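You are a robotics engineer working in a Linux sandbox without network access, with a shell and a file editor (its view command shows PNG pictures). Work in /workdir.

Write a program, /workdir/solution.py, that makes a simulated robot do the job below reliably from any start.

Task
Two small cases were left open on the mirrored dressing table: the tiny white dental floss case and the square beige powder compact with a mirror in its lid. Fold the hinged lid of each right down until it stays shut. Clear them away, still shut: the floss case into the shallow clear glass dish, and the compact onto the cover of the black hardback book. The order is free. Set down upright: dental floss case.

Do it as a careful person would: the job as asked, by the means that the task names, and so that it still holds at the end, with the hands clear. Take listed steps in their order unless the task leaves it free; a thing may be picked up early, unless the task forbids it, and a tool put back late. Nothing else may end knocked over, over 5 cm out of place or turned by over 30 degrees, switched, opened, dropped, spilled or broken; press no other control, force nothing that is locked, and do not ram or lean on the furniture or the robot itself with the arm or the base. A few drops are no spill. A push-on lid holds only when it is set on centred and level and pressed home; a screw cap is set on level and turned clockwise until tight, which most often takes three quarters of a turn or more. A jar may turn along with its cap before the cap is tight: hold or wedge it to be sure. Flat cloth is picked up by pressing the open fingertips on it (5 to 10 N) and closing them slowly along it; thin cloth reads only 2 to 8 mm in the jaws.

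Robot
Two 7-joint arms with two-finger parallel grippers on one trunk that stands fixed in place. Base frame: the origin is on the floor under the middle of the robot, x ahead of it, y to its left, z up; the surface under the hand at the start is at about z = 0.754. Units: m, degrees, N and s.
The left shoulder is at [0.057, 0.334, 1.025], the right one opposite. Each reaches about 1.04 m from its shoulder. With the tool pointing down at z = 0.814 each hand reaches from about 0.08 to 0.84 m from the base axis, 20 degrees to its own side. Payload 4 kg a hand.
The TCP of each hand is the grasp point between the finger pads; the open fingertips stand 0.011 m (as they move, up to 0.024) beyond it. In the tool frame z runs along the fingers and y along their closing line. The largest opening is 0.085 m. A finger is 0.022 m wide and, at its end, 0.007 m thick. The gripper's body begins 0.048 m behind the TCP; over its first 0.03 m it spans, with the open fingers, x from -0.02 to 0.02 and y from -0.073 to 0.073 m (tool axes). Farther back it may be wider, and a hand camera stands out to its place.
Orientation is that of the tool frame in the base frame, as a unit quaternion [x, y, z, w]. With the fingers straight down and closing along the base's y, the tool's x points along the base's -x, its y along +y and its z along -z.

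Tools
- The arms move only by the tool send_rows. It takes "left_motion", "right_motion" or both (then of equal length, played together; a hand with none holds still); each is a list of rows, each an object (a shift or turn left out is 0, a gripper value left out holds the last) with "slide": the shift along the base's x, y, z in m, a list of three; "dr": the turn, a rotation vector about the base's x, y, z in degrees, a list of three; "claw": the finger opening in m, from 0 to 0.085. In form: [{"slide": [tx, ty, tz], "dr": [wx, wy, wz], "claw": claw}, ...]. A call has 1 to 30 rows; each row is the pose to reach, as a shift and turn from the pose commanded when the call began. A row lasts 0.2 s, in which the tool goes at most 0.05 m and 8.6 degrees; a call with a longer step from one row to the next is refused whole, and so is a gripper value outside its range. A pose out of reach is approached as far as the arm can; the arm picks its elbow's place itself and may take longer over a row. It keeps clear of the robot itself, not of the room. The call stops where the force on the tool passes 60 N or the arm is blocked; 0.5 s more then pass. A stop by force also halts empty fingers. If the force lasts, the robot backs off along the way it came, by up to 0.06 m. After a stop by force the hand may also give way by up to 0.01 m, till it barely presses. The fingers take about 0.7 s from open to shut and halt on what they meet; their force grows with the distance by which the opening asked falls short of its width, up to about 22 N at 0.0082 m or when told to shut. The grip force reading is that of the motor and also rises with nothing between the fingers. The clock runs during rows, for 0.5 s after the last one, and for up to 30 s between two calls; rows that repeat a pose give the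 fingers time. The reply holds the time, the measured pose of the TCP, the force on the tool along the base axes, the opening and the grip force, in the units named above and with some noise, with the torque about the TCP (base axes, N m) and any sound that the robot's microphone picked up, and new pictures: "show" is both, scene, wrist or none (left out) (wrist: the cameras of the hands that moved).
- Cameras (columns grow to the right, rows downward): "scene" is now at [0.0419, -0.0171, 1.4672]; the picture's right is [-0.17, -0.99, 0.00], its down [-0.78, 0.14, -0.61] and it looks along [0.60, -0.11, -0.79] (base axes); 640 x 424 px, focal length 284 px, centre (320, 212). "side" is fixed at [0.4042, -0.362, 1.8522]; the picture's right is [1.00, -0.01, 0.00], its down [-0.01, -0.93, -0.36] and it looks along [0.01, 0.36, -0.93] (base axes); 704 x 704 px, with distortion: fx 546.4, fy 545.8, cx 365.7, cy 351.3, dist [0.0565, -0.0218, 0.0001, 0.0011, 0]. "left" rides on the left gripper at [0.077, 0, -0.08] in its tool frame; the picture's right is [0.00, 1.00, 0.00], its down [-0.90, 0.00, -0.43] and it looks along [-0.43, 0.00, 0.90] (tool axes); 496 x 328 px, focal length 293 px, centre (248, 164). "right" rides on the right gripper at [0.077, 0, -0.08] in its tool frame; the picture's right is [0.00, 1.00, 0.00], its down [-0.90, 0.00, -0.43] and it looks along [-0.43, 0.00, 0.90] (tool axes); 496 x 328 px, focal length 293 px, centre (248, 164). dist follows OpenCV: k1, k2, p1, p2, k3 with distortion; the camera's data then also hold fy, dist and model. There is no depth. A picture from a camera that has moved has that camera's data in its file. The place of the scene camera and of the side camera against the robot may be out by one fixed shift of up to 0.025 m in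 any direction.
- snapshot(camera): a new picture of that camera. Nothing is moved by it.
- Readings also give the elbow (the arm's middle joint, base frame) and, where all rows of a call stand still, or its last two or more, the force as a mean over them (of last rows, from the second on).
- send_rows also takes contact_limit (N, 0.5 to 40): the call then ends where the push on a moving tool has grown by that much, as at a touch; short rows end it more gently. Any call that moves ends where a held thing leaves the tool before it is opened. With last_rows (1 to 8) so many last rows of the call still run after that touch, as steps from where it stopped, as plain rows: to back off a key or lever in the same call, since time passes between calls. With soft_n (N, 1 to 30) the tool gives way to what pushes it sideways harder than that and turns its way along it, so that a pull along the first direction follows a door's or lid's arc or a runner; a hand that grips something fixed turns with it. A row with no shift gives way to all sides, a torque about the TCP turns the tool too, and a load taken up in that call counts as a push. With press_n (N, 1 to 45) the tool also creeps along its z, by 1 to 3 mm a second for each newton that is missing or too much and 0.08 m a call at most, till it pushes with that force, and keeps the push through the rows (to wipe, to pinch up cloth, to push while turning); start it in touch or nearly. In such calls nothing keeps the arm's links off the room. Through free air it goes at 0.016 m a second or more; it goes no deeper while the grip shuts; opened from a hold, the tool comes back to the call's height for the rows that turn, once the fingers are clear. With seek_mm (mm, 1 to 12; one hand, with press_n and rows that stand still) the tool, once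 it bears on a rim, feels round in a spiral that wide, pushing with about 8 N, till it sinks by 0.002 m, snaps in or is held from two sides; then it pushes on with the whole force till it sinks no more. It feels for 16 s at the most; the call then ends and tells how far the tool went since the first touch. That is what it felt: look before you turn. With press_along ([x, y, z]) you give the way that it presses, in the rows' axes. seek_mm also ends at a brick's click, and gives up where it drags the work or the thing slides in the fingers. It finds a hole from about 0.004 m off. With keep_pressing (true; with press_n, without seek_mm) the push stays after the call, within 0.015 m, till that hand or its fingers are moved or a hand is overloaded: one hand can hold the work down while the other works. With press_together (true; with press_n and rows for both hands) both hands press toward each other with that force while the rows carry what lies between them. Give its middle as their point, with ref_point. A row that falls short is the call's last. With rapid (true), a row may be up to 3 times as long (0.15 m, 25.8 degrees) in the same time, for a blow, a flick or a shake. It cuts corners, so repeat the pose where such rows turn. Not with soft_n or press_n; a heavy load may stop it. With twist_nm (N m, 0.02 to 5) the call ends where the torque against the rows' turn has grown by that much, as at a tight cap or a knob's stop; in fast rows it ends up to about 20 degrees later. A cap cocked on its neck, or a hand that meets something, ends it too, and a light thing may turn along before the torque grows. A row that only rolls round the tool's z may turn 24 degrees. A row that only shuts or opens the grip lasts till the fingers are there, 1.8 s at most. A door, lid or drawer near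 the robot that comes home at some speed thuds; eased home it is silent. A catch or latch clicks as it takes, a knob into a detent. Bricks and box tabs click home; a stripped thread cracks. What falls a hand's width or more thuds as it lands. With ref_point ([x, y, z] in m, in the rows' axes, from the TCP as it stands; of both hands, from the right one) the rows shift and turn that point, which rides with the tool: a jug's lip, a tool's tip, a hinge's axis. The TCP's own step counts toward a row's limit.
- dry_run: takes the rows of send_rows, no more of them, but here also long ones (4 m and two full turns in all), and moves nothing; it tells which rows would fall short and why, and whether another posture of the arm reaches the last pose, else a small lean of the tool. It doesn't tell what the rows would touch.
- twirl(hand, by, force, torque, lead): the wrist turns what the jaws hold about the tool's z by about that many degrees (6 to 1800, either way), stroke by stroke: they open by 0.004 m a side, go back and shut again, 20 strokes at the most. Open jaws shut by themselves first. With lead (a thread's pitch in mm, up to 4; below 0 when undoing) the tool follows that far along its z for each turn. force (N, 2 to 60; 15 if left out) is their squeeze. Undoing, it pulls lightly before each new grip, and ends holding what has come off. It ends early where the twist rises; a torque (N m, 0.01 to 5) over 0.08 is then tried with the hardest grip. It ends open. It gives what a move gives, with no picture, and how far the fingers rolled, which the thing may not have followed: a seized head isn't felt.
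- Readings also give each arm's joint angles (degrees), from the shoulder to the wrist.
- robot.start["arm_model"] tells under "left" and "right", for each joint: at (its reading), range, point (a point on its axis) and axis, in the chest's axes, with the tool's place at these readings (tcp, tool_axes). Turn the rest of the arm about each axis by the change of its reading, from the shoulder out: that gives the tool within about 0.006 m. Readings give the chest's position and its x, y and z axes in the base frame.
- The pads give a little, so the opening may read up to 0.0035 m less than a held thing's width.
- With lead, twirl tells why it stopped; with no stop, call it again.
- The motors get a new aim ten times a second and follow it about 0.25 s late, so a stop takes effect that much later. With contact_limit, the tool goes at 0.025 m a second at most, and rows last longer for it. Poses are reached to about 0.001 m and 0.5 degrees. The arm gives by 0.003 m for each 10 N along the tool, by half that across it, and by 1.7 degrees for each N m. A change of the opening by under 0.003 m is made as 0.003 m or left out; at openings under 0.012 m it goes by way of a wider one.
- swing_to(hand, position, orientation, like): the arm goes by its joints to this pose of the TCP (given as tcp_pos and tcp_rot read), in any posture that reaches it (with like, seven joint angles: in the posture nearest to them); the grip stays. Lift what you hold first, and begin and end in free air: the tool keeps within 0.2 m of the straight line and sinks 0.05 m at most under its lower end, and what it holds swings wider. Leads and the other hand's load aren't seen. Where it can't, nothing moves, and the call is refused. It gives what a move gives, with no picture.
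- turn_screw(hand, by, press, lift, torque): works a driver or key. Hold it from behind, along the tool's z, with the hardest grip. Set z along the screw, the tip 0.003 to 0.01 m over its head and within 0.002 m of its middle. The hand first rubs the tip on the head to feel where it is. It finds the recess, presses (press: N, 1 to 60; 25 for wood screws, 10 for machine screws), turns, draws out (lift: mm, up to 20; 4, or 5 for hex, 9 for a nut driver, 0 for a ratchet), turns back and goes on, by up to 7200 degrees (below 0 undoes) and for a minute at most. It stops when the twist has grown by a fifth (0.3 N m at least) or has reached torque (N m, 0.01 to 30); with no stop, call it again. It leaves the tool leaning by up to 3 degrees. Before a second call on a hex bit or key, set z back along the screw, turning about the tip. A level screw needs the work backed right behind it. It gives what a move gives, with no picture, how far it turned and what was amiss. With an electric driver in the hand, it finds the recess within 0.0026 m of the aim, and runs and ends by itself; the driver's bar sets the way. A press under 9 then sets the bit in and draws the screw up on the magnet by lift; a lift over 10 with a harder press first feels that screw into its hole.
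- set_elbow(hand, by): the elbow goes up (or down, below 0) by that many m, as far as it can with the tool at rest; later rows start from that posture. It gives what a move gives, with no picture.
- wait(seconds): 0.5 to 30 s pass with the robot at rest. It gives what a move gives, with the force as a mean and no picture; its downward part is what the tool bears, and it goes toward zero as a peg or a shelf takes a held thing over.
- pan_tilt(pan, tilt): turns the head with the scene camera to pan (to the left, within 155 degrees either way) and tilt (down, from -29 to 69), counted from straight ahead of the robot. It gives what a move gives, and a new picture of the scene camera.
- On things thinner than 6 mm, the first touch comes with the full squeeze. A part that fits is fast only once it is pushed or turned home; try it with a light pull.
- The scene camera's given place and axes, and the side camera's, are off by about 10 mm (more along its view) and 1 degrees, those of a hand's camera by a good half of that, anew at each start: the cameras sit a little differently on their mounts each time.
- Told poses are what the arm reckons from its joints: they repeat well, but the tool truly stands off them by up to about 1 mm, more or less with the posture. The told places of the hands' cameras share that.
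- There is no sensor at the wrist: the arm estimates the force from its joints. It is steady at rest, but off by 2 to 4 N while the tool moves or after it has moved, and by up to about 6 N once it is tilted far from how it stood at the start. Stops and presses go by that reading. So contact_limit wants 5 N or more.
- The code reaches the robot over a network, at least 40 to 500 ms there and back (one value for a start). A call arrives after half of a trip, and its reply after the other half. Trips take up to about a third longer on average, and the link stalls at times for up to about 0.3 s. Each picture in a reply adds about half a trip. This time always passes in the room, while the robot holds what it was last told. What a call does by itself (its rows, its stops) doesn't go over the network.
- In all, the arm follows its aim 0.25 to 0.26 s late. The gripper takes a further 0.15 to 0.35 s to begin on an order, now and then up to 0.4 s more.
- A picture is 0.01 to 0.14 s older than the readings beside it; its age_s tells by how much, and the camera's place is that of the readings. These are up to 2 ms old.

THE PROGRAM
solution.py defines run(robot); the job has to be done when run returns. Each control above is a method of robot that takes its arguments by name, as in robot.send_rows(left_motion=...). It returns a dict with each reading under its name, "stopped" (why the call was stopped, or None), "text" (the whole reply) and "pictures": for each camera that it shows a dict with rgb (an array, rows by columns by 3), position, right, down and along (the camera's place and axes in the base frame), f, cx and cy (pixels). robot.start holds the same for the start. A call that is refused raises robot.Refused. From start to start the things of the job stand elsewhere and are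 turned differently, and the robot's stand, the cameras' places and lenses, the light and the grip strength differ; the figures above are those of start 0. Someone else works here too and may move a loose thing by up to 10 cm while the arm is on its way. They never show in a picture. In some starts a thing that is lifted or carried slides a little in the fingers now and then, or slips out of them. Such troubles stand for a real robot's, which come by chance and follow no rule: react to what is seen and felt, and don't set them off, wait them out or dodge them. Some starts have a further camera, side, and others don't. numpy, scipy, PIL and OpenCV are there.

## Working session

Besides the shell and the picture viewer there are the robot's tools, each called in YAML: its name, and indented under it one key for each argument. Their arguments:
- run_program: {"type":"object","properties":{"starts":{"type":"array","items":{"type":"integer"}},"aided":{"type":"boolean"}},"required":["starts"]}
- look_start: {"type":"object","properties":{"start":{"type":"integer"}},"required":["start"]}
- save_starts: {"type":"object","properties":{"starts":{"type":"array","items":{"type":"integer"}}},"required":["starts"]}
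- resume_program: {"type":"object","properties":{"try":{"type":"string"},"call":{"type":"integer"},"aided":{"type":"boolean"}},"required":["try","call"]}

Start 0 reads:
time_s: 0.0
left_tcp_pos: [0.4597, 0.2905, 1.0736]
left_tcp_rot: [0.0, 1.0, 0.0, 0.001]
left_wrist_force: [0.0, 0.0, 0.0]
left_ft_torque: [0.0, 0.0, 0.0]
left_grip_width: 0.0851
left_gripper_force: 0.0
left_joint angles: [-40.5, 26.7, -71.4, 85.6, 25.2, 85.7, 149.2]
left_elbow: [0.193, 0.456, 1.4039]
right_tcp_pos: [0.4447, -0.1169, 1.0484]
right_tcp_rot: [0.0, 1.0, 0.0, 0.0]
right_wrist_force: [0.0, 0.0, 0.0]
right_ft_torque: [0.0, 0.0, 0.0]
right_grip_width: 0.0851
right_gripper_force: 0.2
right_joint angles: [7.2, 21.4, -31.8, 83.0, 11.3, 78.8, 140.7]
right_elbow: [0.2102, -0.318, 1.418]
chest position: [-0.0, -0.0001, 1.0248]
chest axes: [[1.0, -0.0004, 0.0], [0.0004, 1.0, 0.0], [0.0, 0.0, 1.0]]
head pan, tilt: [-9.9, 52.3]
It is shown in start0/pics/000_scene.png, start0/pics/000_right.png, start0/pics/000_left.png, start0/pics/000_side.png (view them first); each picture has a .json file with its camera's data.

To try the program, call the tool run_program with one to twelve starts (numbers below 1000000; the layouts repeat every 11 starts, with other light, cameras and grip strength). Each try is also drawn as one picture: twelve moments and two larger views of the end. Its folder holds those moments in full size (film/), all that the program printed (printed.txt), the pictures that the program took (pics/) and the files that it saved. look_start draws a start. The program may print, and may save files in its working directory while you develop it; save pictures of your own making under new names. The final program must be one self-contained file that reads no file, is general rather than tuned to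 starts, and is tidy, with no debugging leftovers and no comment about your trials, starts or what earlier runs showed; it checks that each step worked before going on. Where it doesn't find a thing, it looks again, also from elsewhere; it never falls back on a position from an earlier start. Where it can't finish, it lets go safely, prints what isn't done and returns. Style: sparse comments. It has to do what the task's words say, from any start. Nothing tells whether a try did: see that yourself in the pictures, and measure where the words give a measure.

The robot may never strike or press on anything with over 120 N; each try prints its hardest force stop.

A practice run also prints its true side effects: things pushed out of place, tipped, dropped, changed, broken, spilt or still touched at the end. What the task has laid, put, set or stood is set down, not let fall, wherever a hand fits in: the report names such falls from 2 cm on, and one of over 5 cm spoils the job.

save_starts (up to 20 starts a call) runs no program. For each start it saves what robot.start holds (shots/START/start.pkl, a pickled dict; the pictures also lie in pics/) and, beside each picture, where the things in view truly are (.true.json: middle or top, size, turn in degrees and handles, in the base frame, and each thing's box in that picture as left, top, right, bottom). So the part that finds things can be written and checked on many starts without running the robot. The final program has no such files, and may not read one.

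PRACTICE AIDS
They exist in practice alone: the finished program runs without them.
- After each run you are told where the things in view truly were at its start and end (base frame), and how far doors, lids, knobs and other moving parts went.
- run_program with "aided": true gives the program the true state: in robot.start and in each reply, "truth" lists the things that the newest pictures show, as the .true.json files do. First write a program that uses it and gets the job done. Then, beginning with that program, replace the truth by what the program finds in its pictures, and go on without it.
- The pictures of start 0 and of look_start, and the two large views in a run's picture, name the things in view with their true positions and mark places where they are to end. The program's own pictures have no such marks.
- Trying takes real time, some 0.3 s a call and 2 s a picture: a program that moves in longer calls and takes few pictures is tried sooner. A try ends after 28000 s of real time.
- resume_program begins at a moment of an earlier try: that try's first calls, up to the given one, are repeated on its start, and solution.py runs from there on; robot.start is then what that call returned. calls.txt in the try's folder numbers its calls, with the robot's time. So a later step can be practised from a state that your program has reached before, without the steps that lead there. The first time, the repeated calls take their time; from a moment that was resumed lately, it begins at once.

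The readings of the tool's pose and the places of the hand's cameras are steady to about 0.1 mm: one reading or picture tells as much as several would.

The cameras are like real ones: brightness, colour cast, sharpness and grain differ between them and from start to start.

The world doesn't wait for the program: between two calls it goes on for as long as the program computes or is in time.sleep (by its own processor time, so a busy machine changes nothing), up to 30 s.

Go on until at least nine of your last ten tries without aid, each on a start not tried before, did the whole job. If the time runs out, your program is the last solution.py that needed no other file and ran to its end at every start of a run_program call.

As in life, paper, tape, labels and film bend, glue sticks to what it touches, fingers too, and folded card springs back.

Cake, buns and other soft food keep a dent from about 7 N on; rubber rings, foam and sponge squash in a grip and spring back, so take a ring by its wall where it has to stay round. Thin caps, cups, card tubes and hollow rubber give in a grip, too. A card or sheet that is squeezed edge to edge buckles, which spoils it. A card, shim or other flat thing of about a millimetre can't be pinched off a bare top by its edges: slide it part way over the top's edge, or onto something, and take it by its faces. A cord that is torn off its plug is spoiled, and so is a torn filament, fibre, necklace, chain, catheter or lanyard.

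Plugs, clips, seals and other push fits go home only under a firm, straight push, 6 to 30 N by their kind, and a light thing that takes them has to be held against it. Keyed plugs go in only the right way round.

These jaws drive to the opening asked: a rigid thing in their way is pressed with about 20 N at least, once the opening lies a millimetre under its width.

```bash
cd /workdir; ls -laR . | head -50; cat start0/pics/*.json; nproc; free -g; python3 -c "import cv2, scipy, numpy; print(cv2.__version__, scipy.__version__, numpy.__version__)"
```

```text
.:
total 16
drwxr-xr-x  4 agent agent 4096 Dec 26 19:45 .
drwxr-xr-x 22 root  root  4096 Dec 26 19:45 ..
drwxr-xr-x  2 agent agent 4096 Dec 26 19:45 pics
drwxr-xr-x  3 agent agent 4096 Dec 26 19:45 start0

./pics:
total 8
drwxr-xr-x 2 agent agent 4096 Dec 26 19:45 .
drwxr-xr-x 4 agent agent 4096 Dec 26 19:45 ..

./start0:
total 12
drwxr-xr-x 3 agent agent 4096 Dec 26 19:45 .
drwxr-xr-x 4 agent agent 4096 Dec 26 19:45 ..
drwxr-xr-x 2 agent agent 4096 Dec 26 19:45 pics

./start0/pics:
total 1640
drwxr-xr-x 2 agent agent   4096 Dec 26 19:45 .
drwxr-xr-x 3 agent agent   4096 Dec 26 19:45 ..
-rw-r--r-- 1 agent agent    197 Jan  1  1970 000_left.json
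-rw-r--r-- 1 agent agent 310102 Jan  1  1970 000_left.png
-rw-r--r-- 1 agent agent    197 Jan  1  1970 000_right.json
-rw-r--r-- 1 agent agent 251301 Jan  1  1970 000_right.png
-rw-r--r-- 1 agent agent    199 Jan  1  1970 000_scene.json
-rw-r--r-- 1 agent agent 425208 Jan  1  1970 000_scene.png
-rw-r--r-- 1 agent agent    274 Jan  1  1970 000_side.json
-rw-r--r-- 1 agent agent 661005 Jan  1  1970 000_side.png
{"position": [0.3828, 0.2909, 1.1528], "right": [0.0006, 1.0, -0.0007], "down": [0.9018, -0.0003, 0.4321], "along": [0.4321, -0.0008, -0.9018], "f": 293.0, "cx": 248.0, "cy": 164.0, "age_s": 0.036}{"position": [0.3677, -0.1171, 1.1284], "right": [0.0001, 1.0, -0.0005], "down": [0.9022, 0.0001, 0.4312], "along": [0.4312, -0.0005, -0.9022], "f": 293.0, "cx": 248.0, "cy": 164.0, "age_s": 0.036}{"position": [0.0419, -0.0171, 1.4672], "right": [-0.1721, -0.9851, 0.0], "down": [-0.7792, 0.1362, -0.6118], "along": [0.6027, -0.1053, -0.791], "f": 284.3, "cx": 320.0, "cy": 212.0, "age_s": 0.036}{"position": [0.4042, -0.362, 1.8522], "right": [0.9999, -0.0143, 0.0], "down": [-0.0134, -0.9317, -0.363], "along": [0.0052, 0.363, -0.9318], "f": 546.4, "cx": 365.7, "cy": 351.3, "fy": 545.8, "dist": [0.0565, -0.0218, 0.0001, 0.0011, 0], "model": "radial", "age_s": 0.051}2
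               total        used        free      shared  buff/cache   available
Mem:               3           0           3           0           0           3
Swap:              0           0           0
4.12.0 1.16.1 2.3.5
```

View /workdir/start0/pics/000_scene.png

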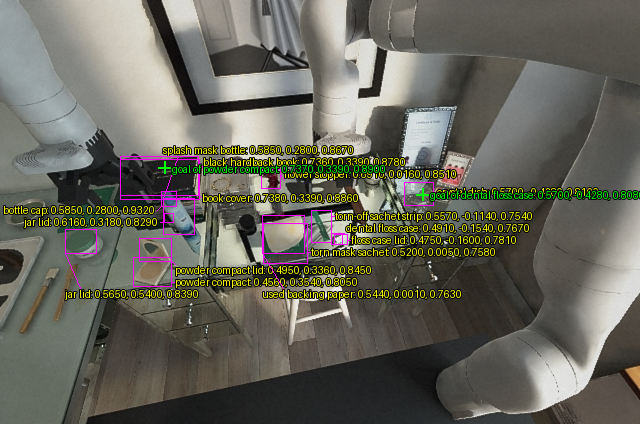

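View /workdir/start0/pics/000_right.png

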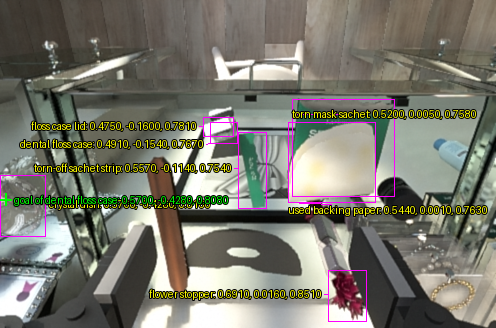

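View /workdir/start0/pics/000_left.png

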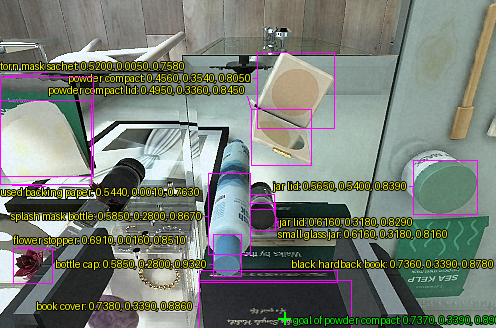

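View /workdir/start0/pics/000_side.png

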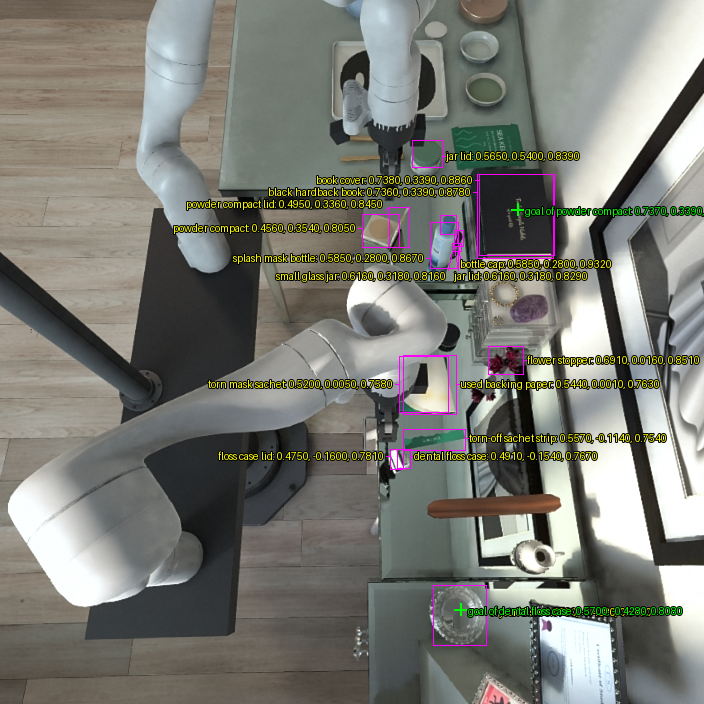

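save_starts:
  starts: [0,1,2,3,4,5,6,7,8,9,10,11,12,13,14,15,16,17,18,19]

```text
shots/0: start.pkl, pics/000_scene.true.json, pics/000_right.true.json, pics/000_left.true.json, pics/000_side.true.json
shots/1: start.pkl, pics/000_scene.true.json, pics/000_right.true.json, pics/000_left.true.json, pics/000_side.true.json
shots/2: start.pkl, pics/000_scene.true.json, pics/000_right.true.json, pics/000_left.true.json, pics/000_side.true.json
shots/3: start.pkl, pics/000_scene.true.json, pics/000_right.true.json, pics/000_left.true.json, pics/000_side.true.json
shots/4: start.pkl, pics/000_scene.true.json, pics/000_right.true.json, pics/000_left.true.json, pics/000_side.true.json
shots/5: start.pkl, pics/000_scene.true.json, pics/000_right.true.json, pics/000_left.true.json, pics/000_side.true.json
shots/6: start.pkl, pics/000_scene.true.json, pics/000_right.true.json, pics/000_left.true.json, pics/000_side.true.json
shots/7: start.pkl, pics/000_scene.true.json, pics/000_right.true.json, pics/000_left.true.json, pics/000_side.true.json
shots/8: start.pkl, pics/000_scene.true.json, pics/000_right.true.json, pics/000_left.true.json, pics/000_side.true.json
shots/9: start.pkl, pics/000_scene.true.json, pics/000_right.true.json, pics/000_left.true.json, pics/000_side.true.json
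shots/10: start.pkl, pics/000_scene.true.json, pics/000_right.true.json, pics/000_left.true.json, pics/000_side.true.json
shots/11: start.pkl, pics/000_scene.true.json, pics/000_right.true.json, pics/000_left.true.json, pics/000_side.true.json
shots/12: start.pkl, pics/000_scene.true.json, pics/000_right.true.json, pics/000_left.true.json, pics/000_side.true.json
shots/13: start.pkl, pics/000_scene.true.json, pics/000_right.true.json, pics/000_left.true.json, pics/000_side.true.json
shots/14: start.pkl, pics/000_scene.true.json, pics/000_right.true.json, pics/000_left.true.json, pics/000_side.true.json
shots/15: start.pkl, pics/000_scene.true.json, pics/000_right.true.json, pics/000_left.true.json, pics/000_side.true.json
shots/16: start.pkl, pics/000_scene.true.json, pics/000_right.true.json, pics/000_left.true.json, pics/000_side.true.json
shots/17: start.pkl, pics/000_scene.true.json, pics/000_right.true.json, pics/000_left.true.json, pics/000_side.true.json
shots/18: start.pkl, pics/000_scene.true.json, pics/000_right.true.json, pics/000_left.true.json, pics/000_side.true.json
shots/19: start.pkl, pics/000_scene.true.json, pics/000_right.true.json, pics/000_left.true.json, pics/000_side.true.json
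```

```bash
cd /workdir; ls shots/0 shots/0/pics; cat shots/0/pics/000_side.true.json; echo; python3 -c "
import pickle
d=pickle.load(open('shots/0/start.pkl','rb'))
for k,v in d.items():
    if k=='pictures':
        for c,p in v.items(): print(c,{a:(b if a!='rgb' else b.shape) for a,b in p.items()})
    else: print(k,repr(v))
"
```

```text
shots/0:
pics
start.pkl

shots/0/pics:
000_left.json
000_left.png
000_left.true.json
000_right.json
000_right.png
000_right.true.json
000_scene.json
000_scene.png
000_scene.true.json
000_side.json
000_side.png
000_side.true.json
{"time_s": 0.0, "things": [{"name": "floss case lid", "centre": [0.475, -0.16, 0.781], "handles": [[0.473, -0.16, 0.789]], "moves": "turns", "axis": [0.33, -0.94, 0.0], "pivot": [0.484, -0.157, 0.775], "now": 100.7, "shut_open": [0.0, 115.0], "box": [390, 449, 403, 469]}, {"name": "powder compact lid", "centre": [0.495, 0.336, 0.845], "handles": [[0.501, 0.333, 0.881]], "moves": "turns", "axis": [0.42, 0.91, 0.0], "pivot": [0.487, 0.34, 0.811], "now": 100.0, "shut_open": [0.0, 125.0], "box": [389, 207, 409, 247]}, {"name": "dental floss case", "centre": [0.491, -0.154, 0.767], "size": [0.034, 0.015, 0.027], "yaw": 109.0, "tilt": 0, "foot_top_z": [0.754, 0.781], "box": [397, 449, 410, 468]}, {"name": "crystal dish", "centre": [0.57, -0.428, 0.816], "size": [0.088, 0.086, 0.031], "yaw": 104.0, "tilt": 0, "foot_top_z": [0.8, 0.831], "box": [433, 585, 486, 645]}, {"name": "powder compact", "centre": [0.456, 0.354, 0.805], "size": [0.068, 0.068, 0.011], "yaw": 155.0, "tilt": 0, "foot_top_z": [0.8, 0.811], "box": [362, 214, 399, 247]}, {"name": "black hardback book", "centre": [0.736, 0.339, 0.878], "size": [0.139, 0.2, 0.013], "yaw": 180.0, "tilt": 0, "foot_top_z": [0.872, 0.885], "box": [477, 174, 553, 258]}, {"name":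 "bottle cap", "centre": [0.585, 0.28, 0.932], "size": [0.025, 0.025, 0.03], "yaw": -150.0, "tilt": 0, "foot_top_z": [0.917, 0.947], "box": [440, 215, 456, 234]}, {"name": "splash mask bottle", "centre": [0.585, 0.28, 0.867], "size": [0.044, 0.044, 0.134], "yaw": -150.0, "tilt": 0, "foot_top_z": [0.8, 0.934], "box": [430, 222, 458, 268]}, {"name": "jar lid", "centre": [0.616, 0.318, 0.829], "size": [0.036, 0.036, 0.012], "yaw": -90.0, "tilt": 0, "foot_top_z": [0.822, 0.835], "box": [454, 230, 463, 246]}, {"name": "small glass jar", "centre": [0.616, 0.318, 0.816], "size": [0.036, 0.036, 0.032], "yaw": -90.0, "tilt": 0, "foot_top_z": [0.8, 0.832], "box": [452, 243, 461, 251]}, {"name": "torn-off sachet strip", "centre": [0.557, -0.114, 0.754], "corners": [[0.497, -0.135, 0.754], [0.62, -0.113, 0.754], [0.617, -0.094, 0.754], [0.493, -0.115, 0.754]], "top_z": 0.754, "own_corners": [[0.604, -0.094, 0.754], [0.499, -0.112, 0.754], [0.497, -0.135, 0.754], [0.62, -0.113, 0.754]], "lies_open": 1.0, "box": [403, 429, 465, 450]}, {"name": "torn mask sachet", "centre": [0.52, 0.005, 0.758], "corners": [[0.59, -0.06, 0.757], [0.594, 0.065, 0.757], [0.453, 0.069, 0.76], [0.447, -0.055, 0.759]], "top_z": 0.764, "own_corners": [[0.59, -0.06, 0.757], [0.594, 0.065, 0.757], [0.453, 0.069, 0.76], [0.447, -0.055, 0.759]], "lies_open": 1.0, "box": [399, 356, 448, 412]}, {"name": "used backing paper", "centre": [0.544, 0.001, 0.763], "corners": [[0.51, -0.048, 0.761], [0.604, -0.058, 0.761], [0.586, 0.066, 0.762], [0.481, 0.043, 0.764]], "top_z": 0.767, "own_corners": [[0.481, 0.043, 0.764], [0.495, 0.045, 0.764], [0.533, -0.051, 0.765], [0.518, -0.053, 0.761]], "lies_open": 0.58, "box": [403, 355, 456, 414]}, {"name": "book cover", "centre": [0.738, 0.339, 0.886], "handles": [[0.804, 0.339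, 0.886]], "moves": "turns", "axis": [-0.01, -1.0, 0.0], "pivot": [0.67, 0.34, 0.886], "now": -0.0, "shut_open": [0.0, 175.0], "box": [479, 174, 554, 255]}, {"name": "flower stopper", "centre": [0.691, 0.016, 0.851], "size": [0.074, 0.061, 0.057], "yaw": -128.0, "tilt": 0, "foot_top_z": [0.822, 0.879], "box": [488, 346, 523, 374]}, {"name": "jar lid", "centre": [0.565, 0.54, 0.839], "size": [0.068, 0.068, 0.014], "yaw": -90.0, "tilt": 0, "foot_top_z": [0.832, 0.846], "box": [412, 140, 442, 167]}]}
stopped None
text 'time_s: 0.0\nleft_tcp_pos: [0.4597, 0.2905, 1.0736]\nleft_tcp_rot: [0.0, 1.0, 0.0, 0.001]\nleft_wrist_force: [0.0, 0.0, 0.0]\nleft_ft_torque: [0.0, 0.0, 0.0]\nleft_grip_width: 0.0851\nleft_gripper_force: 0.0\nleft_joint angles: [-40.5, 26.7, -71.4, 85.6, 25.2, 85.7, 149.2]\nleft_elbow: [0.193, 0.456, 1.4039]\nright_tcp_pos: [0.4447, -0.1169, 1.0484]\nright_tcp_rot: [0.0, 1.0, 0.0, 0.0]\nright_wrist_force: [0.0, 0.0, 0.0]\nright_ft_torque: [0.0, 0.0, 0.0]\nright_grip_width: 0.0851\nright_gripper_force: 0.2\nright_joint angles: [7.2, 21.4, -31.8, 83.0, 11.3, 78.8, 140.7]\nright_elbow: [0.2102, -0.318, 1.418]\nchest position: [-0.0, -0.0001, 1.0248]\nchest axes: [[1.0, -0.0004, 0.0], [0.0004, 1.0, 0.0], [0.0, 0.0, 1.0]]\nhead pan, tilt: [-9.9, 52.3]'
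time_s 0.0
left_tcp_pos [0.4597, 0.2905, 1.0736]
left_tcp_rot [0.0, 1.0, 0.0, 0.001]
left_wrist_force [0.0, 0.0, 0.0]
left_ft_torque [0.0, 0.0, 0.0]
left_grip_width 0.0851
left_gripper_force 0.0
left_joint angles [-40.5, 26.7, -71.4, 85.6, 25.2, 85.7, 149.2]
left_elbow [0.193, 0.456, 1.4039]
right_tcp_pos [0.4447, -0.1169, 1.0484]
right_tcp_rot [0.0, 1.0, 0.0, 0.0]
right_wrist_force [0.0, 0.0, 0.0]
right_ft_torque [0.0, 0.0, 0.0]
right_grip_width 0.0851
right_gripper_force 0.2
right_joint angles [7.2, 21.4, -31.8, 83.0, 11.3, 78.8, 140.7]
right_elbow [0.2102, -0.318, 1.418]
chest position [-0.0, -0.0001, 1.0248]
chest axes [[1.0, -0.0004, 0.0], [0.0004, 1.0, 0.0], [0.0, 0.0, 1.0]]
head pan, tilt [-9.9, 52.3]
scene {'position': array([ 0.0419, -0.0171,  1.4672]), 'right': array([-0.1721, -0.9851,  0.    ]), 'down': array([-0.7792,  0.1362, -0.6118]), 'along': array([ 0.6027, -0.1053, -0.791 ]), 'f': 284.3, 'cx': 320.0, 'cy': 212.0, 'age_s': 0.036, 'rgb': (424, 640, 3)}
right {'position': array([ 0.3677, -0.1171,  1.1284]), 'right': array([ 1.e-04,  1.e+00, -5.e-04]), 'down': array([9.022e-01, 1.000e-04, 4.312e-01]), 'along': array([ 4.312e-01, -5.000e-04, -9.022e-01]), 'f': 293.0, 'cx': 248.0, 'cy': 164.0, 'age_s': 0.036, 'rgb': (328, 496, 3)}
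left {'position': array([0.3828, 0.2909, 1.1528]), 'right': array([ 6.e-04,  1.e+00, -7.e-04]), 'down': array([ 9.018e-01, -3.000e-04,  4.321e-01]), 'along': array([ 4.321e-01, -8.000e-04, -9.018e-01]), 'f': 293.0, 'cx': 248.0, 'cy': 164.0, 'age_s': 0.036, 'rgb': (328, 496, 3)}
side {'position': array([ 0.4042, -0.362 ,  1.8522]), 'right': array([ 0.9999, -0.0143,  0.    ]), 'down': array([-0.0134, -0.9317, -0.363 ]), 'along': array([ 0.0052,  0.363 , -0.9318]), 'f': 546.4, 'cx': 365.7, 'cy': 351.3, 'fy': 545.8, 'dist': array([ 0.0565, -0.0218,  0.0001,  0.0011,  0.    ]), 'model': 'radial', 'age_s': 0.051, 'rgb': (704, 704, 3)}
arm_model {'left': {'at': [-40.51, 26.65, -71.36, 85.58, 25.25, 85.7, 149.21], 'range': [[-175.0, 175.0], [-126.0, 126.0], [-175.0, 175.0], [2.0, 145.0], [-175.0, 175.0], [-117.0, 117.0], [-175.0, 175.0]], 'point': [[0.06, 0.33, -0.1284], [0.0565, 0.3341, 0.0], [0.1241, 0.4002, 0.188], [0.1931, 0.4565, 0.3788], [0.3688, 0.3449, 0.3661], [0.4595, 0.2907, 0.3582], [0.4595, 0.2905, 0.1908]], 'axis': [[0.0, 0.0, -1.0], [-0.6496, 0.7603, 0.0], [0.341, 0.2914, 0.8938], [0.4363, 0.7931, -0.425], [0.8565, -0.5108, -0.074], [0.5123, 0.8588, 0.0004], [0.001, -0.0002, -1.0]], 'slides': [False, False, False, False, False, False, False], 'tcp': [0.4597, 0.2905, 0.0487], 'tool_axes': [[-1.0, 0.0004, -0.001], [0.0004, 1.0, -0.0002], [0.001, -0.0002, -1.0]]}, 'right': {'at': [7.16, 21.44, -31.75, 82.96, 11.28, 78.8, 140.67], 'range': [[-175.0, 175.0], [-126.0, 126.0], [-175.0, 175.0], [2.0, 145.0], [-175.0, 175.0], [-117.0, 117.0], [-175.0, 175.0]], 'point': [[0.06, -0.33, -0.1284], [0.0607, -0.3353, 0.0], [0.1378, -0.3321, 0.1958], [0.2103, -0.3175, 0.3929], [0.3646, -0.1829, 0.3536], [0.4449, -0.117, 0.333], [0.4447, -0.1168, 0.1656]], 'axis': [[0.0, 0.0, 1.0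], [-0.1246, 0.9922, 0.0], [-0.3626, -0.0455, -0.9308], [-0.592, 0.7827, 0.1923], [-0.7588, -0.6217, 0.1943], [-0.6337, 0.7736, 0.0004], [0.0003, -0.0002, 1.0]], 'slides': [False, False, False, False, False, False, False], 'tcp': [0.4447, -0.1167, 0.0235], 'tool_axes': [[-1.0, 0.0001, 0.0003], [0.0001, 1.0, 0.0002], [-0.0003, 0.0002, -1.0]]}}
```

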